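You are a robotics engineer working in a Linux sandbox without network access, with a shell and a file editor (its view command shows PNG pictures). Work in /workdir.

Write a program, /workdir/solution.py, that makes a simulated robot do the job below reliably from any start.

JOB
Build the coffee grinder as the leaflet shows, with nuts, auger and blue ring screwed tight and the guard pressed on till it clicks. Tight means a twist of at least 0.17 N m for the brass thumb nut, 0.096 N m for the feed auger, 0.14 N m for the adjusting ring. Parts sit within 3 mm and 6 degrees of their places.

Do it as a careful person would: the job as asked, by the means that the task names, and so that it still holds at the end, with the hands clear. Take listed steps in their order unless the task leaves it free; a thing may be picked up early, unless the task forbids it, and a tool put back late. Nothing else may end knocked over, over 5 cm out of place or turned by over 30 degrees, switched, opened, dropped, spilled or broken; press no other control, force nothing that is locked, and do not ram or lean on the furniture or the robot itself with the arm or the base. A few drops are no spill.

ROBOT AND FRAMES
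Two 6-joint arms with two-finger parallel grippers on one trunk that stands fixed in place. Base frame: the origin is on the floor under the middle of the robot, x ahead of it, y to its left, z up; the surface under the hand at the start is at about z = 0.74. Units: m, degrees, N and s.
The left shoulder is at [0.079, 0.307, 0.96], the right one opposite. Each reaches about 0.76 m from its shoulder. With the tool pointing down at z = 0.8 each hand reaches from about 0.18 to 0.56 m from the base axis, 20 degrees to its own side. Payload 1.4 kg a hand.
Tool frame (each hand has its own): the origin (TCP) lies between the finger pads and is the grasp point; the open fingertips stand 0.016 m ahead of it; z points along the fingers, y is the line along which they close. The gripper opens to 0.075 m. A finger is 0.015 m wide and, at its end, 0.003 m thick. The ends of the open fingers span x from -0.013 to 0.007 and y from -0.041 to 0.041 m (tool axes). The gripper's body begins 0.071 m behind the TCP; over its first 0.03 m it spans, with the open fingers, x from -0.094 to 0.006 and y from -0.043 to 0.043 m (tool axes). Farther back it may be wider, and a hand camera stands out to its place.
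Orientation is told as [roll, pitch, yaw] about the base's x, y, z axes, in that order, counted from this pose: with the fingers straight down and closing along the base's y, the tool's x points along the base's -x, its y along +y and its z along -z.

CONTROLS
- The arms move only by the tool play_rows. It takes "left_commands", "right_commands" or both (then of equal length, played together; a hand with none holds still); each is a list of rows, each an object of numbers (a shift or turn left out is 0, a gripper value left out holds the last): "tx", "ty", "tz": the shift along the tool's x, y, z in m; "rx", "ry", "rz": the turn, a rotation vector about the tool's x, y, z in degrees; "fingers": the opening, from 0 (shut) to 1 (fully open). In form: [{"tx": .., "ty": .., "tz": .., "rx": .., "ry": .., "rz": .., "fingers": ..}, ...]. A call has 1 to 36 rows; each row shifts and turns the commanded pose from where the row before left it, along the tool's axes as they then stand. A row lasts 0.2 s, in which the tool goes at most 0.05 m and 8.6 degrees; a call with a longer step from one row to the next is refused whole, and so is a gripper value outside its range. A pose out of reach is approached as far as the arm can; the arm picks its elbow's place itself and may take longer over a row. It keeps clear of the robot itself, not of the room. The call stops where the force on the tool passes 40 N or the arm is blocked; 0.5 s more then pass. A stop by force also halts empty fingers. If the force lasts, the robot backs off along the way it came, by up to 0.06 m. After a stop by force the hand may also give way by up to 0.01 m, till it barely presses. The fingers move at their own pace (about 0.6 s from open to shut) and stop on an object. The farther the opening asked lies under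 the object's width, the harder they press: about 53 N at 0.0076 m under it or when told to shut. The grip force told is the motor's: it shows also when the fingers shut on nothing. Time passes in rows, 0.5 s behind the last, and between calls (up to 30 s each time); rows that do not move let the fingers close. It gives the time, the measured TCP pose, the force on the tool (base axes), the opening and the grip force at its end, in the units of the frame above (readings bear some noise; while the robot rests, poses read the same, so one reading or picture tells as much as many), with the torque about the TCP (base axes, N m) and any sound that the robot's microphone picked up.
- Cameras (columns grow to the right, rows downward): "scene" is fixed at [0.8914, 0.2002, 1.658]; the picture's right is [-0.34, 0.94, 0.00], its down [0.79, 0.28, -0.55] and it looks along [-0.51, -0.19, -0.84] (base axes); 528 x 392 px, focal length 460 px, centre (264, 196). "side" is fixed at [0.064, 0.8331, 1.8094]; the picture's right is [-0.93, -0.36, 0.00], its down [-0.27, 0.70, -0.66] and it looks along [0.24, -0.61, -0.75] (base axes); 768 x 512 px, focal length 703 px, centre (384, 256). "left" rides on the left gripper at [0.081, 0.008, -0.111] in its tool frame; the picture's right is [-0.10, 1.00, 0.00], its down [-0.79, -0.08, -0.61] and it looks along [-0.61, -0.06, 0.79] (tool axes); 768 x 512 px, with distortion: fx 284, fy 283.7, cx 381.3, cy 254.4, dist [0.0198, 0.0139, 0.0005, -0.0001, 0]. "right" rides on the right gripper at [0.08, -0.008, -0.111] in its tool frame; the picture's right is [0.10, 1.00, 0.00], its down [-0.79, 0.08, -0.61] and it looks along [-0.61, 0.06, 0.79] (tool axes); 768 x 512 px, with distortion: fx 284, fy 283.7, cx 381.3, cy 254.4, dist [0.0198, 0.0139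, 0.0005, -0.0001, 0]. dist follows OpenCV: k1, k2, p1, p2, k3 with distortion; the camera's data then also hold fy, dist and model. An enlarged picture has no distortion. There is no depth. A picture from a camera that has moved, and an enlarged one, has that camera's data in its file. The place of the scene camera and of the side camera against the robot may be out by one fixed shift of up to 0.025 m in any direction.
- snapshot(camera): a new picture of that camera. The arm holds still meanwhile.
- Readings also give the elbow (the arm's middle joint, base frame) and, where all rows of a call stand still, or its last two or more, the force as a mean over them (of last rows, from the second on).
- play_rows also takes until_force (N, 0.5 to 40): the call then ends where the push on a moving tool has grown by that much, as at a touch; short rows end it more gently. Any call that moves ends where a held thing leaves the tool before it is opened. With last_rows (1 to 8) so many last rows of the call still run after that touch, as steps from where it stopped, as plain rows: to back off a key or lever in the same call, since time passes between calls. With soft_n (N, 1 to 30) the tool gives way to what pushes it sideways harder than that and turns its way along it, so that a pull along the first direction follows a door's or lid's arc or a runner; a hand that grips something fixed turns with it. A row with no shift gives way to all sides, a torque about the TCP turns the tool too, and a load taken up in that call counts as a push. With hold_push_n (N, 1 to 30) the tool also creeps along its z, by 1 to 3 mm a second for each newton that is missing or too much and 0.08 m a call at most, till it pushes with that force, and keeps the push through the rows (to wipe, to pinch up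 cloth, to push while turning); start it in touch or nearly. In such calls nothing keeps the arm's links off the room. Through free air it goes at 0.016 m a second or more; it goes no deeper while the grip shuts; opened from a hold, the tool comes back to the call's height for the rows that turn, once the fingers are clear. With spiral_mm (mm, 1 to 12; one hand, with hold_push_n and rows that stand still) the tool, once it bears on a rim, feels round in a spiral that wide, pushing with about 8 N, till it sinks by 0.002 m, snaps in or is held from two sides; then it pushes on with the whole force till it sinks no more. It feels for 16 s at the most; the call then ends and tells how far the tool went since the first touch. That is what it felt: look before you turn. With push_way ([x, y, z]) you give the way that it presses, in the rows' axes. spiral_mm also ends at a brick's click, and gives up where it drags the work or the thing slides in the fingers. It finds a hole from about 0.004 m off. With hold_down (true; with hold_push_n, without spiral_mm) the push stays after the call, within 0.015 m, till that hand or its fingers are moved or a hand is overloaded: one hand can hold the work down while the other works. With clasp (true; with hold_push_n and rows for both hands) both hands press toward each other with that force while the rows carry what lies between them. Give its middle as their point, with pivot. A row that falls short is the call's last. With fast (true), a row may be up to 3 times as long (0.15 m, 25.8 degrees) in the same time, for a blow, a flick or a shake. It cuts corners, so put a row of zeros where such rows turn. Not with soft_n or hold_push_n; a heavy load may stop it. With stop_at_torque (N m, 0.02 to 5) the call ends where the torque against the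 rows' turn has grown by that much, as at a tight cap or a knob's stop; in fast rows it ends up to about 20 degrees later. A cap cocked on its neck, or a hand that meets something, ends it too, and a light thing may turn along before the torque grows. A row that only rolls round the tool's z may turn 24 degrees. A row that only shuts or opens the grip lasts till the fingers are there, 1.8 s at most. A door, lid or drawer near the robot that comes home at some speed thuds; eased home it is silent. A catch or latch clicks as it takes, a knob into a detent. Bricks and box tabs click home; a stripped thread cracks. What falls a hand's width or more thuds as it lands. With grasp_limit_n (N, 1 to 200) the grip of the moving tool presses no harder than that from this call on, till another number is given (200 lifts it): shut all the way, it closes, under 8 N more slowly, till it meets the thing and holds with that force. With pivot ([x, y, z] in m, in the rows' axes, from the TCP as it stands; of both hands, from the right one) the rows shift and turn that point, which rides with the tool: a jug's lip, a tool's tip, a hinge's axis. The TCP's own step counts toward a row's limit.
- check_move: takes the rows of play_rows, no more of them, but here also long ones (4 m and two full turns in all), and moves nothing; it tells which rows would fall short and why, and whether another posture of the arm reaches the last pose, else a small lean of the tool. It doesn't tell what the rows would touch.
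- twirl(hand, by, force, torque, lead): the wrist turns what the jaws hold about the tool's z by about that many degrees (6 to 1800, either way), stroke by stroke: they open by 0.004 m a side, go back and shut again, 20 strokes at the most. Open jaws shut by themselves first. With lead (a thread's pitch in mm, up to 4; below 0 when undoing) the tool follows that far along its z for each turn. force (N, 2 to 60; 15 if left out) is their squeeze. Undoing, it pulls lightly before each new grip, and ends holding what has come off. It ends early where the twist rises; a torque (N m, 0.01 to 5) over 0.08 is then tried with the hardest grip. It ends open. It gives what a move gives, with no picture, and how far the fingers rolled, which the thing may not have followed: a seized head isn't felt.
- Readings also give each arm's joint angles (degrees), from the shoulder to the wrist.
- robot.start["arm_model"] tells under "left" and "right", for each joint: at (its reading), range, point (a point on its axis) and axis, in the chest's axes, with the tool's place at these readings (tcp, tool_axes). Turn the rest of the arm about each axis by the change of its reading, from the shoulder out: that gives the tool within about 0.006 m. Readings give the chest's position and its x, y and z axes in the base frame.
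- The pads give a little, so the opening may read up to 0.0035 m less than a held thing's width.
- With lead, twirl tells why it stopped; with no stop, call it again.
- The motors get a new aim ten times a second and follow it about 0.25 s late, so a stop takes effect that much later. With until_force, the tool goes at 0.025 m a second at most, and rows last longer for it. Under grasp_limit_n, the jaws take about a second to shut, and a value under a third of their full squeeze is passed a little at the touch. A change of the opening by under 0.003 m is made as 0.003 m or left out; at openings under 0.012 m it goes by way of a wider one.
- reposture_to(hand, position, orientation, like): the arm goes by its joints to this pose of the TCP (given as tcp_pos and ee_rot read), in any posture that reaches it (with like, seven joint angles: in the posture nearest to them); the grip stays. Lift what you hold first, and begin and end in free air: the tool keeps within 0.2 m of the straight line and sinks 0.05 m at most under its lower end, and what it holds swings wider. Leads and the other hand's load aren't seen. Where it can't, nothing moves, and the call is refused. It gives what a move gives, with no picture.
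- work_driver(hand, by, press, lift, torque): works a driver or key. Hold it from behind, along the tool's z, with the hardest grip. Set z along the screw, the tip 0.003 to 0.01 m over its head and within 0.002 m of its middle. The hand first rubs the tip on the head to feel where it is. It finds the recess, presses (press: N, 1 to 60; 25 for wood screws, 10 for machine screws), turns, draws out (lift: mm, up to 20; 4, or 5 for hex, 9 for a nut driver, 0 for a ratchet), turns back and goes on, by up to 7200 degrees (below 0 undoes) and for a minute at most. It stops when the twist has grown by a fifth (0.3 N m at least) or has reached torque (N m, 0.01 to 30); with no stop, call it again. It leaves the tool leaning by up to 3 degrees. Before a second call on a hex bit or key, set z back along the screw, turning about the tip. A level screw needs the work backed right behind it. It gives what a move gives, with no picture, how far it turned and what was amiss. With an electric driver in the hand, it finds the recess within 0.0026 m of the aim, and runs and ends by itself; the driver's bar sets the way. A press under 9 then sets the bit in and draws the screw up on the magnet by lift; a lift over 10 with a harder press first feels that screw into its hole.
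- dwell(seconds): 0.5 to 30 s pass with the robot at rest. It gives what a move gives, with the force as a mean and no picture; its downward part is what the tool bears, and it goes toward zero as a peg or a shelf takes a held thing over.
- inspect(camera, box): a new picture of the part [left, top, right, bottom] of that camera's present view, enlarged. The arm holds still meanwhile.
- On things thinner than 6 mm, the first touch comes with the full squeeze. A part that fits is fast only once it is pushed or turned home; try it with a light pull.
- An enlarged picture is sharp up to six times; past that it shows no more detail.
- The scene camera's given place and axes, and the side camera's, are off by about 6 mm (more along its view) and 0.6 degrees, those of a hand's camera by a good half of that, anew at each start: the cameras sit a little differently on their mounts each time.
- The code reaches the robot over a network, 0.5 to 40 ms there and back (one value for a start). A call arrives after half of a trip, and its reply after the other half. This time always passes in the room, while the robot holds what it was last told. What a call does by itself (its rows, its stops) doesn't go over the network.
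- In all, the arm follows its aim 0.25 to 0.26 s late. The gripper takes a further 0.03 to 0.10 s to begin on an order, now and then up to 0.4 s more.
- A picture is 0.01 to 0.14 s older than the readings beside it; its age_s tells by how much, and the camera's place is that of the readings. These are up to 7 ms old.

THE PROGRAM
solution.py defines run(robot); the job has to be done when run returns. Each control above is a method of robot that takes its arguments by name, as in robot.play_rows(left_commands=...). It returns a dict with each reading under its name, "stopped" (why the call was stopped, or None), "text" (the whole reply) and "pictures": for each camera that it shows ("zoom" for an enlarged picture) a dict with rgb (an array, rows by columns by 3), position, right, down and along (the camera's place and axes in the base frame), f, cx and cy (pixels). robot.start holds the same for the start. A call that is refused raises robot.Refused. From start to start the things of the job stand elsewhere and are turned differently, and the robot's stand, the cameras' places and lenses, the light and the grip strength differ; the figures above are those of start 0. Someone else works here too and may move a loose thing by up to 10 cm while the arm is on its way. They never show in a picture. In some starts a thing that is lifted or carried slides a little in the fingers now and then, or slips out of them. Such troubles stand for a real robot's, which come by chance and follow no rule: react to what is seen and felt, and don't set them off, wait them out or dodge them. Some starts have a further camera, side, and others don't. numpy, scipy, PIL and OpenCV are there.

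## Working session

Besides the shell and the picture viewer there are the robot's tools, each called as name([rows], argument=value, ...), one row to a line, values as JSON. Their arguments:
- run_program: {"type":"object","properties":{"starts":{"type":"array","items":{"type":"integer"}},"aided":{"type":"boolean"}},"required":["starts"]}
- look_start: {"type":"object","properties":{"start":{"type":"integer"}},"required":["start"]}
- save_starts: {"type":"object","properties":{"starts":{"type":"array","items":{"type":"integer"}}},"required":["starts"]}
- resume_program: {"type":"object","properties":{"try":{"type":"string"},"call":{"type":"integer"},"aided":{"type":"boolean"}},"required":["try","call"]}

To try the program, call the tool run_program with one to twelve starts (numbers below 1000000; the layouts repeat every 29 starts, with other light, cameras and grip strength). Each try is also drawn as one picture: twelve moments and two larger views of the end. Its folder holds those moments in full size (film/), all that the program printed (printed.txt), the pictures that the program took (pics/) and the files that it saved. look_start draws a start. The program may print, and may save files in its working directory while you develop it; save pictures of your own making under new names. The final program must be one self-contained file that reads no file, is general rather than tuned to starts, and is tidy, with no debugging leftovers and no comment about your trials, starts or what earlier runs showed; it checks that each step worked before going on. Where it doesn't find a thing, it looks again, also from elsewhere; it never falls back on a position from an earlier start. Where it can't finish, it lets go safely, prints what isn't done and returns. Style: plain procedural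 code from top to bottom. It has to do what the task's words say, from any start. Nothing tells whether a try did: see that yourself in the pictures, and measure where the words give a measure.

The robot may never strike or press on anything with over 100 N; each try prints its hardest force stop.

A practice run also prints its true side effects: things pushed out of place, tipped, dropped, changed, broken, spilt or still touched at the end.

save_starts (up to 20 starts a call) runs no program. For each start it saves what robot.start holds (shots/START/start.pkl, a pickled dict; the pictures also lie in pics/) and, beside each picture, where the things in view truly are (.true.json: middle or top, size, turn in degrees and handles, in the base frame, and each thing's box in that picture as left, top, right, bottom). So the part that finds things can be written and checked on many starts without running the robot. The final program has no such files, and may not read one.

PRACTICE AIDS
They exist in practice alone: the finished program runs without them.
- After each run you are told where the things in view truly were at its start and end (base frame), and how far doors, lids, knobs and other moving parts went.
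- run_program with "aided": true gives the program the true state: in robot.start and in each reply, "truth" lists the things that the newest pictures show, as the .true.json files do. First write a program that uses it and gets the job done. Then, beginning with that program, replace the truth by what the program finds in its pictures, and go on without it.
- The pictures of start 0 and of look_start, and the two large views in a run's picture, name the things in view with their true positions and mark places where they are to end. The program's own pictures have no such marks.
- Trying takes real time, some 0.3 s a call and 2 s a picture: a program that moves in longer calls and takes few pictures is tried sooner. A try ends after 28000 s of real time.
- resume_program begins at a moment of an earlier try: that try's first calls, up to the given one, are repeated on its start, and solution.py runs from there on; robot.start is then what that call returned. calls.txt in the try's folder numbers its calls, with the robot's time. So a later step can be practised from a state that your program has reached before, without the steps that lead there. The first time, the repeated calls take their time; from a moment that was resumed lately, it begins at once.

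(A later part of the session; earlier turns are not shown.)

```bash
cd /workdir; cat src/00_head* src/10_geom* src/20_arm* src/25_move*
```

```text
"""Builds the coffee grinder of the leaflet with two soft arms and their hand cameras."""
import cv2
import numpy as np
from scipy.spatial.transform import Rotation

cv2.setNumThreads(1)

MM = 0.001
DEG = np.pi / 180
UP = np.array([0.0, 0.0, 1.0])
TABLE = 0.74
BOARD = 0.748

JOINTS = [0, 1, 3, 4, 5, 6]
SQUARE = np.array([0, 0, 90, 90, 90, 0]) * DEG
TOOL_DOWN = np.diag([-1.0, 1.0, -1.0])
OPEN = 75 * MM
TIP = 15.5 * MM

# Per joint: the gears' play, the sag per metre of lever, how far a move down or up ends behind its aim, the least move that
# breaks the friction, how much a move scatters, and the stiffness (N m per radian).
PLAY = np.array([0.14, 0.04, 0.02, 0.02, 0.07, 0.08]) * DEG
FLEX = np.array([0, 2.3, 0, 8.5, 11.5, 15]) * DEG
LAG = np.array([[0.3, 1.25, 0.5, 0.35, 0.4, 0.5], [0.3, 0.8, 0.5, 0.35, 0.4, 0.4]]) * DEG
LEAST = np.array([0.15, 0.4, 0.5, 0.5, 0.3, 0.3]) * DEG
SCATTER = np.array([0.08, 0.25, 0.3, 0.3, 0.15, 0.15]) * DEG
STIFFNESS = np.array([90, 120, 90, 10, 9, 9])

# How far a fit may take a thing: shifts along x, y, z and turns about them.
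LYING_FLAT = (8 * MM, 8 * MM, 4 * MM, 0.7 * DEG, 0.7 * DEG, 10 * DEG)
RESTING = (6 * MM, 6 * MM, 1 * MM, 0.4 * DEG, 0.4 * DEG, 15 * DEG)
LYING_ANYHOW = (6 * MM, 6 * MM, 4 * MM, 15 * DEG, 15 * DEG, 15 * DEG)


class Record:
    def __init__(self, **fields):
        vars(self).update(fields)


class Failed(Exception):
    """A step did not work out."""


def altered(record, **fields):
    return Record(**{**vars(record), **fields})


job = Record()


# ---------------------------------------------------------------- geometry

def norm(v):
    return float(np.sqrt(np.dot(v, v)))


def flat_length(v):
    return np.sqrt(dot(v[..., :2], v[..., :2]))


def unit(v):
    v = np.asarray(v, float)
    return v / np.maximum(np.sqrt(dot(v, v)), 1e-12)[..., None]


def dot(a, b):
    return np.einsum("...i,...i->...", a, b)


def cross(a, b):
    a, b = np.asarray(a), np.asarray(b)
    return a[..., [1, 2, 0]] * b[..., [2, 0, 1]] - a[..., [2, 0, 1]] * b[..., [1, 2, 0]]


def turn(vector):
    return cv2.Rodrigues(np.asarray(vector, float))[0]


def turn_vector(matrix):
    return Rotation.from_matrix(matrix).as_rotvec()


def wrap(angle, period=2 * np.pi):
    return (angle + period / 2) % period - period / 2


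def angle_between(a, b):
    return float(np.arctan2(norm(cross(a, b)), np.dot(a, b)))


def heading(v):
    return float(np.arctan2(v[1], v[0]))


def level(angle):
    return np.array([np.cos(angle), np.sin(angle), 0.0])


def slant(pose):
    return angle_between(pose[:3, 2], UP)


def frame(rotation=None, origin=(0, 0, 0)):
    pose = np.eye(4)
    pose[:3, 3] = origin
    if rotation is not None:
        pose[:3, :3] = rotation
    return pose


def inverse(pose):
    return frame(pose[:3, :3].T, -pose[:3, :3].T @ pose[:3, 3])


def carried(pose, points):
    return np.asarray(points) @ pose[:3, :3].T + pose[:3, 3]


def shifted(pose, shift):
    return frame(pose[:3, :3], pose[:3, 3] + shift)


def turned(pose, vector, centre):
    rotation = turn(vector)
    return frame(rotation @ pose[:3, :3], centre + rotation @ (pose[:3, 3] - centre))


def swing(a, b):
    """The shortest turn that takes direction a to direction b."""
    return unit(cross(a, b)) * angle_between(a, b)


def between(a, b, share):
    rotation = a[:3, :3] @ turn(share * turn_vector(a[:3, :3].T @ b[:3, :3]))
    return frame(rotation, a[:3, 3] + share * (b[:3, 3] - a[:3, 3]))


def tool_pose(position, yaw, lean=0.0, roll=0.0):
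    """Fingers down, the camera looking along yaw; lean tips the fingers that way."""
    return frame(turn(UP * yaw) @ turn([0, -lean, 0]) @ turn([roll, 0, 0]) @ TOOL_DOWN, position)


# ---------------------------------------------------------------- the arms' kinematics

def make_arm(name, start):
    model = start["arm_model"][name]
    chest = np.array([0.0, 0.0, round(start["chest position"][2], 2)])
    axes = Rotation.from_matrix(np.array(model["tool_axes"]).T).as_matrix()
    arm = Record(name=name, side=1 if name == "left" else -1, at=np.radians(model["at"])[JOINTS],
                 range=np.radians(model["range"])[JOINTS], points=np.array(model["point"])[JOINTS] + chest,
                 axes=unit(np.array(model["axis"])[JOINTS]), tool=frame(axes, model["tcp"] + chest),
                 stand=np.eye(4), offset=np.zeros(6), play=np.zeros(6), lag=LAG.copy(), held=None)
    arm.told_mount = inverse(arm.tool) @ told_camera(start["pictures"][name])
    arm.mount = arm.told_mount.copy()
    arm.joints, arm.aim = arm.at.copy(), arm.at.copy()
    tool, arm.square, _ = chain(arm, SQUARE)
    arm.wrist = carried(inverse(tool), [*arm.square[5, :2], arm.square[4, 2]])
    return arm


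def told_camera(picture):
    axes = np.stack([picture["right"], picture["down"], picture["along"]], 1)
    return frame(Rotation.from_matrix(axes).as_matrix(), picture["position"])


def chain(arm, joints):
    """The tool's pose, and each joint's point and axis."""
    rotation, shift = arm.stand[:3, :3], arm.stand[:3, 3]
    points, axes = np.empty((6, 3)), np.empty((6, 3))
    for k in range(6):
        points[k], axes[k] = rotation @ arm.points[k] + shift, rotation @ arm.axes[k]
        rotation = rotation @ turn(arm.axes[k] * (joints[k] - arm.at[k]))
        shift = points[k] - rotation @ arm.points[k]
    return frame(rotation, shift) @ arm.tool, points, axes


def jacobian(point, points, axes):
    return np.vstack([cross(axes, point - points).T, axes.T])


def pose_error(goal, pose):
    rotation = cv2.Rodrigues(goal[:3, :3] @ pose[:3, :3].T)[0][:, 0]
    return np.concatenate([goal[:3, 3] - pose[:3, 3], rotation])


def postures(arm, goals):
    """The true joint angles for tool poses, and how far they lie within the arm's range (below 0: out of reach)."""
    goals, (foot, shoulder, elbow, cuff, wrist, _) = inverse(arm.stand) @ goals, arm.square
    x, z = goals[..., :3, 0], goals[..., :3, 2]
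    centre = goals[..., :3, :3] @ arm.wrist + goals[..., :3, 3] - foot
    out = unit(centre * [1, 1, 0])
    across = cross(UP, out)
    roll = np.arcsin(np.clip(dot(z, across), -1, 1))
    pitch = np.arctan2(-dot(z, out), -z[..., 2])
    back = -out * np.cos(pitch)[..., None] + UP * np.sin(pitch)[..., None]
    spin = np.arctan2(dot(cross(back, x), z), dot(back, x))
    ahead = dot(centre, out) + (cuff - wrist)[2] * np.sin(pitch) - (shoulder - foot)[0]
    above = centre[..., 2] + (cuff - wrist)[2] * np.cos(pitch) - (shoulder - foot)[2]
    upper, fore = norm(elbow - shoulder), norm(cuff - elbow)
    bend = np.arccos(np.clip((ahead ** 2 + above ** 2 - upper ** 2 - fore ** 2) / (2 * upper * fore), -1, 0.985))
    second = np.arctan2(ahead, above) - np.arctan2(fore * np.sin(bend), upper + fore * np.cos(bend))
    third = bend + np.arctan2((cuff - elbow)[2], (cuff - elbow)[0])
    joints = np.stack([-arm.side * np.arctan2(out[..., 1], out[..., 0]), second, third,
                       wrap(pitch + np.pi - second - third), np.pi / 2 + arm.side * roll, -arm.side * spin], -1)
    room = np.minimum(joints - np.maximum(arm.offset, 0) - arm.range[:, 0],
                      arm.range[:, 1] - joints + np.minimum(arm.offset, 0)).min(-1)
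    slack = (upper + fore - 4 * MM - np.hypot(ahead, above)) / 0.15
    return joints, np.minimum(np.minimum(room, slack), 60 * DEG - np.abs(roll)) - 3 * DEG


def track_joints(arm, told, angles, turn_noise):
    """Merges the read pose and the read joint angles, and follows the play in the gears."""
    pose, points, axes = chain(arm, angles)
    weight = 1 / np.array([0.1 * MM] * 3 + [turn_noise] * 3 + [0.05 * DEG] * 6)
    slope = np.vstack([jacobian(pose[:3, 3], points, axes), np.eye(6)]) * weight[:, None]
    error = np.concatenate([pose_error(arm.stand @ told, pose), np.zeros(6)]) * weight
    joints = angles + np.linalg.lstsq(slope, error, rcond=None)[0]
    arm.play = np.clip(arm.play + joints - arm.joints, -PLAY, PLAY)
    arm.joints = joints


def sag(arm, joints):
    """How far the links bend under their weight."""
    pose, points, axes = chain(arm, joints)
    centres = np.array([points[3]] * 3 + [carried(pose, [-0.035, 0, -0.12])] * 3)
    return -FLEX * cross(axes, centres - points)[:, 2]


def true_joints(arm):
    return arm.joints - arm.play + arm.offset + sag(arm, arm.joints)


def motor_joints(arm, joints):
    return joints - arm.offset - sag(arm, joints - arm.offset)


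def hand_pose(arm):
    return chain(arm, true_joints(arm))[0]


def bearing(arm, point):
    return heading(point - arm.square[0])


def span(arm, point):
    return norm((point - arm.square[0])[:2])


# ---------------------------------------------------------------- moving

def take_readings(reply):
    for arm in job.arms:
        axes = Rotation.from_euler("xyz", reply[arm.name + "_ee_rot"], degrees=True).as_matrix() @ TOOL_DOWN
        angles = np.radians(reply[arm.name + "_joint angles"])[JOINTS]
        track_joints(arm, frame(axes, reply[arm.name + "_tcp_pos"]), angles, 0.04 * DEG)
        arm.opening = reply[arm.name + "_opening"]
        arm.force = np.array(reply[arm.name + "_wrist_force"])
        arm.torque = np.array(reply[arm.name + "_torque"])
    job.reply = reply


def anchor(arm):
    """Rows are steps from the last command, so after a stop that command is set afresh to where the arm stands."""
    arm.aim = arm.joints.copy()
    pose = inverse(arm.stand) @ chain(arm, arm.aim)[0]
    angles = Rotation.from_matrix(pose[:3, :3] @ TOOL_DOWN).as_euler("xyz", degrees=True)
    try:
        take_readings(job.robot.reposture_to(hand=arm.name, position=pose[:3, 3].tolist(), orientation=angles.tolist(),
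                                             like=np.insert(arm.aim / DEG, 2, 0).tolist()))
    except job.robot.Refused as refusal:
        print("The %s arm keeps its last command: %s" % (arm.name, refusal))


def send(arm, aims, opening=None, pace=1, **options):
    """Plays motor aims as rows."""
    rows, pose = [], chain(arm, arm.aim)[0]
    for aim in aims:
        goal = chain(arm, aim)[0]
        step = inverse(pose) @ goal
        count = int(max(norm(step[:3, 3]) / 0.048, norm(turn_vector(step[:3, :3])) / (8.4 * DEG)) / pace) + 1
        for later in [between(pose, goal, k / count) for k in range(1, count + 1)]:
            step, pose = inverse(pose) @ later, later
            values = np.concatenate([step[:3, 3], turn_vector(step[:3, :3]) / DEG])
            rows.append(dict(zip(("tx", "ty", "tz", "rx", "ry", "rz"), values.tolist())))
    if opening is not None:
        rows[0]["fingers"] = float(np.clip(opening / OPEN, 0, 1))
    if pace > 1:
        options["fast"] = True
    for first in range(0, len(rows), 36):
        reply = job.robot.play_rows(**{arm.name + "_commands": rows[first:first + 36]}, **options)
        take_readings(reply)
        if reply["stopped"] or "out of reach" in reply["text"]:
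            anchor(arm)
            if "stop_at_torque" in options and "torque" in str(reply["stopped"]):
                return True
            raise Failed("the %s arm stopped: %s" % (arm.name, reply["stopped"] or "out of reach"))
    arm.aim = aims[-1].copy()
    return False


def set_fingers(arm, opening, force=200):
    send(arm, [arm.aim], opening, grasp_limit_n=force)


def follow(arm, path, opening=None, push=None, learn=False, pace=1, **options):
    """Moves through true joint angles. Each aim leads by what friction takes, and by what the push (N) needs."""
    now = true_joints(arm)
    path = np.array([now, *path])
    poses = np.array([chain(arm, joints)[0] for joints in path])
    lengths = [max(norm(step[:3]) / 0.03, norm(step[3:]) / (5.5 * DEG), 1e-6) / pace
               for step in map(pose_error, poses[1:], poses[:-1])]
    marks = np.concatenate([[0], np.cumsum(lengths)])
    share = np.linspace(0, 1, int(marks[-1]) + 4)[1:]
    path = np.array([np.interp(share * share * (3 - 2 * share) * marks[-1], marks, column) for column in path.T]).T
    aims, last, way = [], now, np.zeros(6)
    for k, joints in enumerate(path):
        coming = path[min(k + 2, len(path) - 1)] - last
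        way = np.where(np.abs(coming) > 0.5 * LEAST, np.sign(coming), way)
        last = np.where(way != 0, joints, last)
        lead = np.select([way < 0, way > 0], [-arm.lag[0] - PLAY, arm.lag[1] + PLAY], arm.play + (arm.lag[1] - arm.lag[0]) / 2)
        aim = motor_joints(arm, last) + lead
        if push is not None:
            pose, points, axes = chain(arm, joints)
            aim += jacobian(pose[:3, 3], points, axes)[:3].T @ push / STIFFNESS * share[k]
        aims.append(aim)
    stopped = send(arm, aims, opening, pace, **options)
    if learn:
        went, ways = true_joints(arm) - now, np.array([[-1], [1]])
        seen = ways * (arm.aim - arm.joints) + 0.2 * DEG * (np.abs(went) < 0.3 * LEAST)
        rate = 0.5 if np.abs(went).max() < 3 * DEG else 0.15
        arm.lag = np.clip(arm.lag + rate * (way == ways) * np.clip(seen - arm.lag, -LAG, LAG), 0.2 * LAG, 2.2 * LAG)
    return stopped


def joint_path(arm, poses):
    joints, room = postures(arm, np.array(poses))
    if room.min() < -5 * DEG:
        raise Failed("a move is out of the %s arm's reach" % arm.name)
    return np.clip(joints, *(arm.range + [1.5 * DEG, -1.5 * DEG]).T + arm.offset)


def glide(arm, goal, opening=None, push=None, learn=False, pace=1):
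    """A straight move."""
    start = hand_pose(arm)
    path = joint_path(arm, [between(start, goal, share) for share in (0.25, 0.5, 0.75, 1)])
    follow(arm, path, opening, push, learn, pace)


def settle(arm, goal, point, weight, tries=5):
    """Nudges as few joints as will do until the tool stands at goal. The error that counts is weight times the
    shift of point (tool axes) and the turn; it is to get below 1."""
    choices = (np.arange(1, 64)[:, None] >> np.arange(6)) & 1 > 0
    for attempt in range(tries + 1):
        now = true_joints(arm)
        pose, points, axes = chain(arm, now)
        error = weight @ pose_error(goal @ frame(None, point), pose @ frame(None, point))
        if norm(error) < 1 or attempt == tries:
            return norm(error)
        slope, options = weight @ jacobian(carried(pose, point), points, axes), []
        for moving in choices:
            step = np.zeros(6)
            some = slope[:, moving]
            step[moving] = np.linalg.solve(some.T @ some + np.eye(moving.sum()) / (4 * DEG) ** 2, some.T @ error)
            step = np.sign(step) * np.maximum(np.abs(step), LEAST)
            options.append((norm(error - slope @ step) ** 2 + ((slope * SCATTER * moving) ** 2).sum(), step))
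        follow(arm, [now + min(options, key=lambda option: option[0])[1]], learn=True)


def tolerance(level_mm, height_mm, tilt, spin):
    return np.diag(1 / np.array([level_mm * MM, level_mm * MM, height_mm * MM, tilt * DEG, tilt * DEG, spin * DEG]))
```

```bash
cd /workdir; cat src/30_cam* src/32_solid* src/34_fit* src/36_parts*
```

```text
# ---------------------------------------------------------------- pictures

def make_view(arm, picture):
    track_joints(arm, told_camera(picture) @ inverse(arm.told_mount), arm.joints, 0.015 * DEG)
    hand = hand_pose(arm)
    return Record(arm=arm, rgb=picture["rgb"], f=picture["f"], fy=picture.get("fy", picture["f"]),
                  cx=picture["cx"], cy=picture["cy"], dist=np.array(picture.get("dist", np.zeros(5)), float),
                  joints=arm.joints - arm.play, hand=hand, pose=hand @ arm.mount, opening=arm.opening)


def camera_rays(view, pixels):
    lens = np.array([[view.f, 0, view.cx], [0, view.fy, view.cy], [0, 0, 1]])
    flat = cv2.undistortPoints(np.array(pixels, float).reshape(-1, 1, 2), lens, view.dist)[:, 0]
    return np.hstack([flat, np.ones((len(flat), 1))])


def pixels_of(view, points):
    x, y, depth = view.pose[:3, :3].T @ (np.reshape(points, (-1, 3)) - view.pose[:3, 3]).T
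    depth = np.maximum(depth, 1e-3)
    x, y = x / depth, y / depth
    if view.dist.any():
        k1, k2, p1, p2 = view.dist[:4]
        r = np.minimum(x * x + y * y, 4.0)
        gain = 1 + r * (k1 + r * k2)
        x, y = x * gain + 2 * p1 * x * y + p2 * (r + 2 * x * x), y * gain + p1 * (r + 2 * y * y) + 2 * p2 * x * y
    return np.stack([view.cx + view.f * x, view.cy + view.fy * y], -1).reshape(*np.shape(points)[:-1], 2)


def look(arm):
    return make_view(arm, job.robot.snapshot(camera=arm.name)["pictures"][arm.name])


def look_at(arm, points, border=12):
    """An enlarged picture that holds the given points."""
    pixels = pixels_of(altered(arm.lens, pose=hand_pose(arm) @ arm.mount), points)
    low, high = pixels.min(0) - border, pixels.max(0) + border
    half = np.array([1.5, 1.0]) * np.clip(np.max((high - low) / [3.0, 2.0]), 43, 255)
    middle = np.clip((low + high) / 2, half, [768, 512] - half)
    box = np.rint(np.concatenate([middle - half, middle + half])).astype(int).tolist()
    return make_view(arm, job.robot.inspect(camera=arm.name, box=box)["pictures"]["zoom"])


def hand_shadow(view, part):
    """The pixels of a picture, or of a part of it, that the view's own gripper covers."""
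    finger = np.array([(6, 0, 16), (6, 2, 16), (-6, 0, 16), (-6, 2, 16), (6.5, 7, -12), (-32, 0, -12), (7, 0, -12),
                       (7, 29, -60), (-85, 3, -55), (-85, 29, -55), (7, 3, -60)]) * MM + [0, view.opening / 2, 0]
    body = np.array([(x, y, z) for x in (-94, 9) for y in (-52, 0, 52) for z in (-52, -85)]) * MM
    mask = np.zeros(part.rgb.shape[:2], np.uint8)
    for points in (finger[:7], finger[4:], finger[:7] * [1, -1, 1], finger[4:] * [1, -1, 1], body):
        cv2.fillConvexPoly(mask, cv2.convexHull(np.int32(pixels_of(part, carried(view.hand, points)))), 1)
    return mask



# ---------------------------------------------------------------- solids and their edges (sizes in mm)

def tube(radius, bore, low, high, top=None, at=(0, 0, 0), spin=0, lying=False, edges="tbis"):
    """edges names those worth looking for: top, bottom, inner top, under side of the bore, sides."""
    axes = turn(UP * spin * DEG) @ turn([0, 90 * DEG * lying, 0])
    return Record(pose=frame(axes, turn(UP * spin * DEG) @ at * MM), shape="round", radius=radius * MM,
                  top=(top or radius) * MM, bore=bore * MM, low=low * MM, high=high * MM, edges=edges)


def block(x, y, z, spin=0, edges="tbs"):
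    box = np.array([x, y, z], float) * MM
    half = (box[:, 1] - box[:, 0]) / 2
    return Record(pose=frame(turn(UP * spin * DEG)) @ frame(None, box.mean(1)), shape="box", half=half,
                  low=-half[2], high=half[2], edges=edges)


def wire(a, b):
    a, b = np.array(a) * MM, np.array(b) * MM
    return Record(pose=frame(turn(swing(UP, b - a)), a), shape="round", radius=1e-6, top=1e-6, bore=0, low=0,
                  high=norm(b - a), edges="s")


def coil(radius, thickness, low, high, pitch):
    return Record(pose=np.eye(4), shape="coil", radius=radius * MM, half=thickness / 2 * MM, low=low * MM,
                  high=high * MM, pitch=pitch * MM)


def coil_line(solid, spacing):
    z = np.arange(solid.low, solid.high, solid.pitch * spacing / (2 * np.pi * solid.radius))
    cos, sin = np.cos(2 * np.pi * z / solid.pitch), np.sin(2 * np.pi * z / solid.pitch)
    return (np.column_stack([solid.radius * cos, solid.radius * sin, z]),
            unit(np.column_stack([-sin, cos, 0 * z + solid.pitch / (2 * np.pi * solid.radius)])))


def gripper(pose, opening):
    return Record(pose=pose, shape="gripper", opening=float(opening))


def gripper_gap(x, y, z, opening):
    back, side = TIP - z, np.abs(y) - opening / 2
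    thick = 2 * MM + 0.17 * back + 0.28 * np.maximum(back - 28 * MM, 0)
    finger = np.max([-back, back - 75 * MM, -side, side - thick, x - 6.5 * MM, -0.73 * (x + 6 * MM + 0.93 * back)], 0)
    body = np.max([z + 55 * MM, x - 7 * MM, -94 * MM - x, np.abs(y) - 48 * MM], 0)
    camera = np.sqrt((x - 87 * MM) ** 2 + y * y + (z + 120 * MM) ** 2) - 32 * MM
    return np.minimum(np.minimum(finger, body), camera)


def gripper_corners(opening):
    side = opening / MM / 2
    half = [(6.5, side + 2, 15.5), (-6, side + 2, 15.5), (-32, side + 7, -12), (-71, side + 27, -55),
            (7, side + 27, -55), (-94, 48, -55), (-94, 48, -100), (100, 22, -95), (118, 15, -115), (72, 22, -90)]
    return np.concatenate([half, np.array(half) * [1, -1, 1]]) * MM


def placed(solids, pose):
    return [altered(solid, pose=pose @ solid.pose) for solid in solids]


def clearance(solids, points):
    """About how far the points lie outside the solids."""
    rows = np.ones((4, np.size(points) // 3), np.float32)
    rows[:3] = np.reshape(points, (-1, 3)).T
    gap = np.full(rows.shape[1], np.inf, np.float32)
    for solid in solids:
        x, y, z = np.float32(inverse(solid.pose)[:3]) @ rows
        if solid.shape == "gripper":
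            gap = np.minimum(gap, gripper_gap(x, y, z, solid.opening))
            continue
        if solid.shape == "coil":
            wound = z - wrap(z - np.arctan2(y, x) * (solid.pitch / 2 / np.pi), solid.pitch)
            gap = np.minimum(gap, np.hypot(np.hypot(x, y) - solid.radius, z - wound.clip(solid.low, solid.high)) - solid.half)
            continue
        if solid.shape == "round":
            out, radius = np.sqrt(x * x + y * y), solid.radius
            if solid.top != radius:
                radius = radius + (solid.top - radius) * np.clip((z - solid.low) / (solid.high - solid.low), 0, 1)
            beside = np.maximum(out - radius, solid.bore - out) if solid.bore else out - radius
        else:
            beside = np.maximum(np.abs(x) - float(solid.half[0]), np.abs(y) - float(solid.half[1]))
        gap = np.minimum(gap, np.maximum(beside, np.maximum(float(solid.low) - z, z - float(solid.high))))
    return gap.reshape(np.shape(points)[:-1])


def stretch(a, b, spacing):
    a, b = np.array(a, float), np.array(b, float)
    count = max(1, round(norm(b - a) / spacing))
    return np.stack([a + (np.arange(count)[:, None] + 0.5) / count * (b - a), np.tile(unit(b - a), (count, 1))], 1)


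def circle(radius, height, spacing):
    angles = np.linspace(0, 2 * np.pi, max(8, round(2 * np.pi * radius / spacing)), endpoint=False)
    cos, sin, zero = np.cos(angles), np.sin(angles), 0 * angles
    return np.array([[radius * cos, radius * sin, zero + height], [-sin, cos, zero]]).transpose(2, 0, 1)


def solid_edges(solid, eye, spacing):
    found = []
    if solid.shape == "coil":
        points, ways = coil_line(solid, spacing)
        aside = unit(cross(ways, eye - points)) * solid.half
        found = [np.stack([points + side * aside, ways], 1) for side in (-1, 1)]
    elif solid.shape == "round":
        for key, radius, height in (("t", solid.top, solid.high), ("b", solid.radius, solid.low),
                                    ("i", solid.bore, solid.high), ("u", solid.bore, solid.low)):
            if key in solid.edges and radius:
                found.append(circle(radius, height, spacing))
        seen = solid.radius + (solid.top - solid.radius) * (eye[2] - solid.low) / (solid.high - solid.low)
        if "s" in solid.edges and abs(seen) < np.hypot(eye[0], eye[1]):
            for side in (-1, 1):
                way = level(heading(eye) + side * np.arccos(seen / np.hypot(eye[0], eye[1])))
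                found.append(stretch(way * solid.radius + UP * solid.low, way * solid.top + UP * solid.high, spacing))
    else:
        corners = np.array([[1, 1, 1], [-1, 1, 1], [-1, -1, 1], [1, -1, 1]]) * solid.half
        for a, b in zip(corners, np.roll(corners, 1, 0)):
            under = [1, 1, -1]
            for key, ends in (("t", (a, b)), ("b", (a * under, b * under)), ("s", (a, a * under))):
                if key in solid.edges:
                    found.append(stretch(*ends, spacing))
    return np.concatenate(found + [np.zeros((0, 2, 3))])


def skin(solid):
    """Points all over a solid's walls and top."""
    rings, step = [], 3.5 * MM
    if solid.shape == "coil":
        points = coil_line(solid, step)[0]
        return points + unit(points * [1, 1, 0]) * solid.half
    for share in np.linspace(0, 1, 2 + int((solid.high - solid.low) / (9 * MM))):
        z = solid.low + share * (solid.high - solid.low)
        if solid.shape == "round":
            radii = [solid.radius + share * (solid.top - solid.radius), solid.bore]
            if share == 1:
                radii += list(np.arange(solid.bore + step, solid.top - step / 2, step))
            rings += [circle(radius, z, step) for radius in radii if radius]
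        else:
            corners = np.array([[1, 1, 0], [-1, 1, 0], [-1, -1, 0], [1, -1, 0]]) * solid.half + UP * z
            rings += [stretch(a, b, step) for a, b in zip(corners, np.roll(corners, 1, 0))]
            if share == 1:
                rings += [stretch((-solid.half[0], y, z), (solid.half[0], y, z), step)
                          for y in np.arange(step - solid.half[1], solid.half[1] - step / 2, step)]
    return np.concatenate(rings)[:, 0]


def outline(solids, eye, spacing, cover=()):
    """Points and directions of the edges that can be seen from eye."""
    found = []
    for solid in solids:
        edges = solid_edges(solid, (eye - solid.pose[:3, 3]) @ solid.pose[:3, :3], spacing) @ solid.pose[:3, :3].T
        edges[:, 0] += solid.pose[:3, 3]
        found.append(edges)
    edges = np.concatenate(found)
    reach = 0.2 if cover else min(0.1, norm(np.ptp(edges[:, 0], axis=0)))
    steps = np.cumsum(0.6 + 12 * np.linspace(0, 1, 44) ** 2) * MM
    sight = eye - edges[:, :1]
    rays = edges[:, :1] + unit(sight) * np.minimum(steps[steps < reach], np.sqrt(dot(sight, sight)) - 0.05)[..., None]
    edges = edges[clearance([*solids, *cover], rays).min(1) > -0.2 * MM]
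    return edges[:, 0], edges[:, 1]


# ---------------------------------------------------------------- fitting solids to pictures

def slopes_of(rgb):
    """The products xx, xy and yy of the colours' slopes."""
    tone = cv2.GaussianBlur(cv2.log(np.maximum(rgb, 0) + np.float32(25)), (0, 0), 0.8)
    gx, gy = cv2.Sobel(tone, -1, 1, 0, scale=0.125), cv2.Sobel(tone, -1, 0, 1, scale=0.125)
    return cv2.merge([cv2.transform(product, np.ones((1, 3))) for product in (gx * gx, gx * gy, gy * gy)])


def patch(view, centre, radius, grain):
    """The part of a picture round centre, at grain metres a pixel, with the slopes of its colours."""
    local = (centre - view.pose[:3, 3]) @ view.pose[:3, :3]
    if local[2] < 0.45 * norm(local):
        return None
    scale, middle = norm(local) / view.f / grain, pixels_of(view, centre)
    half = view.f * radius * norm(local) / local[2] ** 2 + 10 / scale
    low, high = np.int32(np.maximum(middle - half, 0)), np.int32(np.minimum(middle + half, view.rgb.shape[1::-1]))
    if np.any((high - low) * scale < 16):
        return None
    rgb = cv2.resize(view.rgb[low[1]:high[1], low[0]:high[0]], None, fx=scale, fy=scale,
                     interpolation=cv2.INTER_AREA if scale < 1 else cv2.INTER_CUBIC)
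    part = Record(pose=view.pose, dist=view.dist, f=view.f * scale, fy=view.fy * scale, rgb=rgb, slopes=slopes_of(rgb),
                  cx=(view.cx - low[0] + 0.5) * scale - 0.5, cy=(view.cy - low[1] + 0.5) * scale - 0.5)
    free = 1 - hand_shadow(view, part) if view.opening is not None else np.ones(rgb.shape[:2], np.uint8)
    part.free = cv2.erode(free, np.ones((5, 5), np.uint8), borderValue=0)
    return part


def sample(image, pixels):
    return cv2.remap(image, pixels.astype(np.float32), None, cv2.INTER_LINEAR)


def edge_strength(slopes, nx, ny):
    xx, xy, yy = cv2.split(slopes)
    across = np.abs(xx * (nx * nx) + xy * (2 * nx * ny) + yy * (ny * ny))
    return np.maximum(np.sqrt(across) - 0.6 * np.sqrt(np.abs(xx + yy - across)), 0)


def projected_edges(part, points, ways):
    pixels = pixels_of(part, points)
    normals = unit(pixels_of(part, points + ways * 0.1 * MM) - pixels)[:, ::-1] * [1, -1]
    return pixels, normals


def nearest_edges(part, pixels, normals, window):
    """For each pixel: how far along its normal the likeliest edge lies, and how clear that is."""
    steps = np.arange(-np.ceil(2 * window) - 1, np.ceil(2 * window) + 2)
    line = pixels[:, None] + steps[:, None] * normals[:, None]
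    strength = edge_strength(sample(part.slopes, line), *np.float32(normals.T[:, :, None]))
    before, here, after = strength[:, :-2], strength[:, 1:-1], strength[:, 2:]
    offset = steps[1:-1] + 0.5 * (after - before) / np.maximum(2 * here - before - after, 1e-6)
    clear = (here > before) * (here >= after) * here ** 2 / (here ** 2 + 0.02 ** 2)
    best = np.arange(len(line)), np.argmax(clear * here ** 0.25 * np.exp(-0.5 * (offset / window) ** 2), 1)
    return np.where(clear[best] > 0, offset[best], 0), clear[best]


def fit_level(solids, pose, parts, grain, spread, cover=(), slack=0.35 * MM, windows=(3, 2.2, 1.6, 1.2, 1)):
    """Moves the solids onto the edges in the patches. Each patch may be off by a small shift of its own."""
    start, size = pose, 6 + 2 * len(parts)
    cover = placed(cover, inverse(pose))
    lines = [outline(solids, carried(inverse(pose), part.pose[:3, 3]), 4 * grain, cover) for part in parts]
    shifts = np.array([part.shift for part in parts])
    prior = np.concatenate([spread, np.full(size - 6, slack)]) ** -2.0
    for window in windows:
        state = np.concatenate([-pose_error(start, pose), shifts.ravel()])
        normal, pull, scores = np.diag(prior), -prior * state, []
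        for k, (part, (points, ways)) in enumerate(zip(parts, lines)):
            levers = points @ pose[:3, :3].T
            points = levers + pose[:3, 3] + part.pose[:3, :2] @ shifts[k]
            pixels, normals = projected_edges(part, points, ways @ pose[:3, :3].T)
            seen = sample(part.free, pixels[None])[0] > 0 if len(pixels) else []
            if not np.any(seen):
                continue
            offset, clear = nearest_edges(part, pixels[seen], normals[seen], window)
            local = (points[seen] - part.pose[:3, 3]) @ part.pose[:3, :3]
            slope = np.column_stack([normals[seen], -(normals[seen] * local[:, :2]).sum(1) / local[:, 2]])
            slope *= part.f / local[:, 2:]
            way = slope @ part.pose[:3, :3].T
            rows = np.zeros((len(way), size))
            rows[:, :3], rows[:, 3:6], rows[:, 6 + 2 * k:8 + 2 * k] = way, cross(levers[seen], way), slope[:, :2]
            weight = clear / (1 + (offset / window) ** 2) ** 2 / (2 * window) ** 2
            normal += rows.T * weight @ rows
            pull += rows.T @ (weight * offset)
            scores.append(clear * np.exp(-0.5 * offset ** 2))
        step = np.linalg.solve(normal, pull)
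        pose, shifts = shifted(turned(pose, step[3:6], pose[:3, 3]), step[:3]), shifts + step[6:].reshape(-1, 2)
    counts = np.array([len(score) for score in scores] + [0])
    means = np.array([score.sum() / (len(score) + 3) for score in scores] + [0])
    weights = counts ** 0.3 + 1e-9
    return Record(pose=pose, score=np.average(np.sqrt(means), weights=weights) ** 2, count=counts.sum(), shifts=shifts)


def fit(solids, pose, views, radius, grains, spread, cover=(), slack=0.35 * MM, shifts=()):
    shifts = dict(shifts)
    found = Record(pose=pose, score=0.0, count=0, shifts=shifts)
    for grain in grains:
        parts = {k: patch(view, found.pose[:3, 3], radius, grain * MM) for k, view in enumerate(views)}
        parts = {k: part for k, part in parts.items() if part}
        for k, part in parts.items():
            part.shift = shifts.get(k, np.zeros(2))
        if parts:
            found = fit_level(solids, found.pose, list(parts.values()), grain * MM, spread, cover, slack)
            shifts = found.shifts = dict(zip(parts, found.shifts))
    return found

# ---------------------------------------------------------------- the grinder (sizes in mm, z up from each part's foot)

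POSTS = (90, 210, 330)
STUDS = (0, 180)


def kind(name, colour, solids, seats=(), grips=(), entry=0, folds=0, tilts=(), squeeze=20):
    """seats: (radius, angle, height) on the base; grips: (x, y, z, width); entry: how far it slides to its seat;
    folds: in how many turns it fits, 0 for any; tilts: how it may lie; colour: see colour_of."""
    hull = np.concatenate([carried(solid.pose, skin(solid)) for solid in solids])
    height = hull[:, 2].max()
    return Record(name=name, solids=solids, hull=hull, height=height, radius=np.hypot(*hull[:, :2].T).max(),
                  middle=UP * height / 2, entry=entry * MM, folds=folds, grips=np.array(grips) * MM, tilts=tilts,
                  colour=np.array(colour), outlines={},
                  spins=np.arange(5 if solids[-1].shape == "coil" else 1) * 72 * DEG, squeeze=squeeze,
                  seats=[frame(None, (level(angle * DEG) * radius + UP * z) * MM) for radius, angle, z in seats])


TRAY = kind("board", (0, 0.35, -0.45), [block((-145, 145), (-135, 135), (0, 8), edges="t")], folds=2)

PEG = kind("peg", (0, 0.35, -0.45), [tube(2.5, 0, 0, 6)])
REST = kind("rest", (0, 0.35, -0.45), [block((-4, 4), (-12, 12), (0, 7)), tube(3.5, 0, 7, 11)])
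BOARD_FITTINGS = ([(PEG, -110, y) for y in (-105, -60, -15)], [(REST, -100, 15), (REST, -10, -95), (REST, -20, -15)])

BASE = kind("grinder base", (0, 0, 0), [
    block((-95, 95), (-70, 70), (0, 12)), tube(36, 33, 12, 28, edges="tis"), tube(33, 0, 12, 16, edges=""),
    tube(9, 0, 16, 17, edges="t"), tube(4, 0, 17, 76.8, edges="s"), tube(4, 0, 76.8, 78, top=2.9, edges="t"),
    tube(15, 0, 13.5, 72, at=(0, 52, 27), lying=True, edges="bs"),
    tube(11, 0, -28.5, 13.5, at=(0, 52, 27), lying=True, edges="bs"),
    *[solid for spin in STUDS for solid in (
        tube(8, 0, 12, 28, at=(68, 0, 0), spin=spin, edges="tbs"), block((35, 61), (-2, 2), (12, 26), spin, "t"),
        tube(3, 0, 28, 42.3, at=(68, 0, 0), spin=spin, edges="s"),
        tube(3, 0, 42.3, 43.3, top=2, at=(68, 0, 0), spin=spin, edges="t"))]], grips=[(0, 0, 55, 8)], folds=1)

GEAR = kind("drive gear", (0.2, 0.06, 0.06), [tube(30, 0, 0, 10), tube(10, 4.6, 10, 19, edges="tis")],
            [(0, 0, 17)], [(0, 0, 16, 20)], 61, tilts=[13])

CHAMBER = kind("grinding chamber", (-1.47, 0.14, 0.03), [
    tube(36, 10, 0, 3.8), tube(29.8, 27.3, 3.8, 25.5, edges="tis"), tube(27.3, 16.5, 3.8, 10.5, edges="i"),
    block((-11, 11), (-54, -28), (9, 21)),
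    *[solid for spin in STUDS for solid in (
        block((35, 59), (-8, 8), (0, 3.8), spin, "tb"), tube(11, 3.75, 0, 3.8, at=(68, 0, 0), spin=spin))],
    *[solid for spin in POSTS for solid in (
        block((28, 45), (-7, 7), (21, 25.4), spin), tube(2.5, 0, 25.4, 47.6, at=(38, 0, 0), spin=spin, edges="s"),
        tube(2.5, 0, 47.6, 48.7, top=1.5, at=(38, 0, 0), spin=spin, edges="t"))]],
    [(0, 0, 28)], [(0, 0, 22, 59.6), (0, -44, 17, 22), *[(*level(spin * DEG)[:2] * 38, 37, 5) for spin in POSTS]], 15.3, 1, squeeze=35)

NUT = kind("brass thumb nut", (-0.55, 0.34, -0.7), [tube(12.2, 3.3, 4, 15), tube(7.3, 3.3, 0, 4, edges="bsu")],
           [(68, spin, 31.8) for spin in STUDS], [(0, 0, 10, 24.4)], 11.5, tilts=[20, 48, 90, 180])

WASHER = kind("felt washer", (0.02, 0.15, -0.15), [tube(15, 4.8, 0, 5)], [(0, 0, 36)], [(0, 0, 3, 30)], 42)

PADDLE = kind("paddle wheel", (-0.32, -0.53, -0.39), [tube(25, 0, 0, 2.6), tube(9, 4.7, 2.6, 8, edges="i")],
              [(0, 0, 41)], [(0, 0, 2, 50)], 37)

CONE = kind("cone burr", (-0.4, 0.1, -0.03), [tube(16.3, 0, 0, 5.6, edges="bs"), tube(16.9, 4.5, 5.6, 17.6, top=10, edges="tbis")],
            [(0, 0, 49)], [(0, 0, 5, 34)], 29, tilts=[20])

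AUGER = kind("feed auger", (0.05, 0.08, 0.01), [
    tube(7.7, 4.2, 0, 10, edges="bsu"), tube(7.7, 0, 10, 19.8, edges="s"), tube(7.7, 0, 19.8, 22.1, top=5.6, edges="tbs"),
    coil(7.9, 2.9, 2, 18.5, 5)], [(0, 0, 66.7)], [(0, 0, 13, 18.5)], 11.3, tilts=[90])

SPRING = kind("short spring", (-0.37, 0.16, -0.05), [tube(5, 3.3, 0, 14)], [(38, spin, 53.4) for spin in POSTS], [(0, 0, 12, 10)], 23.3, tilts=[90])

CARRIER = kind("burr carrier", (-0.9, 0.15, 0.01), [
    tube(26, 22, 0, 18), tube(25, 22, 18, 22.4, edges="ti"), tube(22, 18.7, 0, 3, edges="iu"),
    *[solid for spin in POSTS for solid in (
        block((25, 33), (-5, 5), (13.5, 18), spin, "tb"),
        tube(7.5, 3.05, 13.5, 18, at=(38, 0, 0), spin=spin, edges="tbisu"))]],
    [(0, 0, 53.9)], [(0, 0, 17, 52)], 9.3, 3)

BURR = kind("ring burr", (-0.47, 0.24, -0.14), [tube(21.4, 18.5, 0, 24)], [(0, 0, 56.9)], [(0, 0, 18, 42.8)], 19.4)

RING = kind("adjusting ring", (-0.94, -0.31, 0.62), [tube(29.4, 25, 0, 16), tube(25, 18, 9.3, 11, edges="i")],
            [(0, 0, 71.6)], [(0, 0, 10, 58.8)], 4.7)

GASKET = kind("hopper gasket", (-0.97, 1.0, -0.25), [tube(24.5, 17.8, 0, 10)], [(0, 0, 82.6)], [(0, 0, 8.5, 49)], 5, squeeze=4)

GUARD = kind("finger guard", (-1.45, 0.18, 0), [tube(29, 19.5, 0, 7.5), tube(8, 0, 4, 19.5, edges="ts"),
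                              tube(8, 0, 19.5, 23.5, top=4.5, edges="t")], [(0, 0, 88)], [(0, 0, 16, 16)], 5)

for part, tight, pitch, stroke_grip in ((NUT, 0.17, 1, 8), (AUGER, 0.096, 1.25, 10), (RING, 0.14, 1.5, 6)):
    part.tight, part.pitch, part.stroke_grip = tight, pitch * MM, stroke_grip

for part, radius in ((GEAR, 7.5), (CHAMBER, 28.5), (WASHER, 9), (PADDLE, 7), (CONE, 7.3), (SPRING, 4.2), (CARRIER, 23.5),
                     (BURR, 20), (GASKET, 21), (GUARD, 1)):
    part.crown = radius * MM

LARGE = [CHAMBER, GUARD, CARRIER, RING, GASKET, PADDLE, GEAR, BURR]
SMALL = [NUT, CONE, WASHER, AUGER, SPRING]
LEAFLET = [GEAR, CHAMBER, NUT, WASHER, PADDLE, CONE, AUGER, SPRING, CARRIER, BURR, RING, GASKET, GUARD]
```

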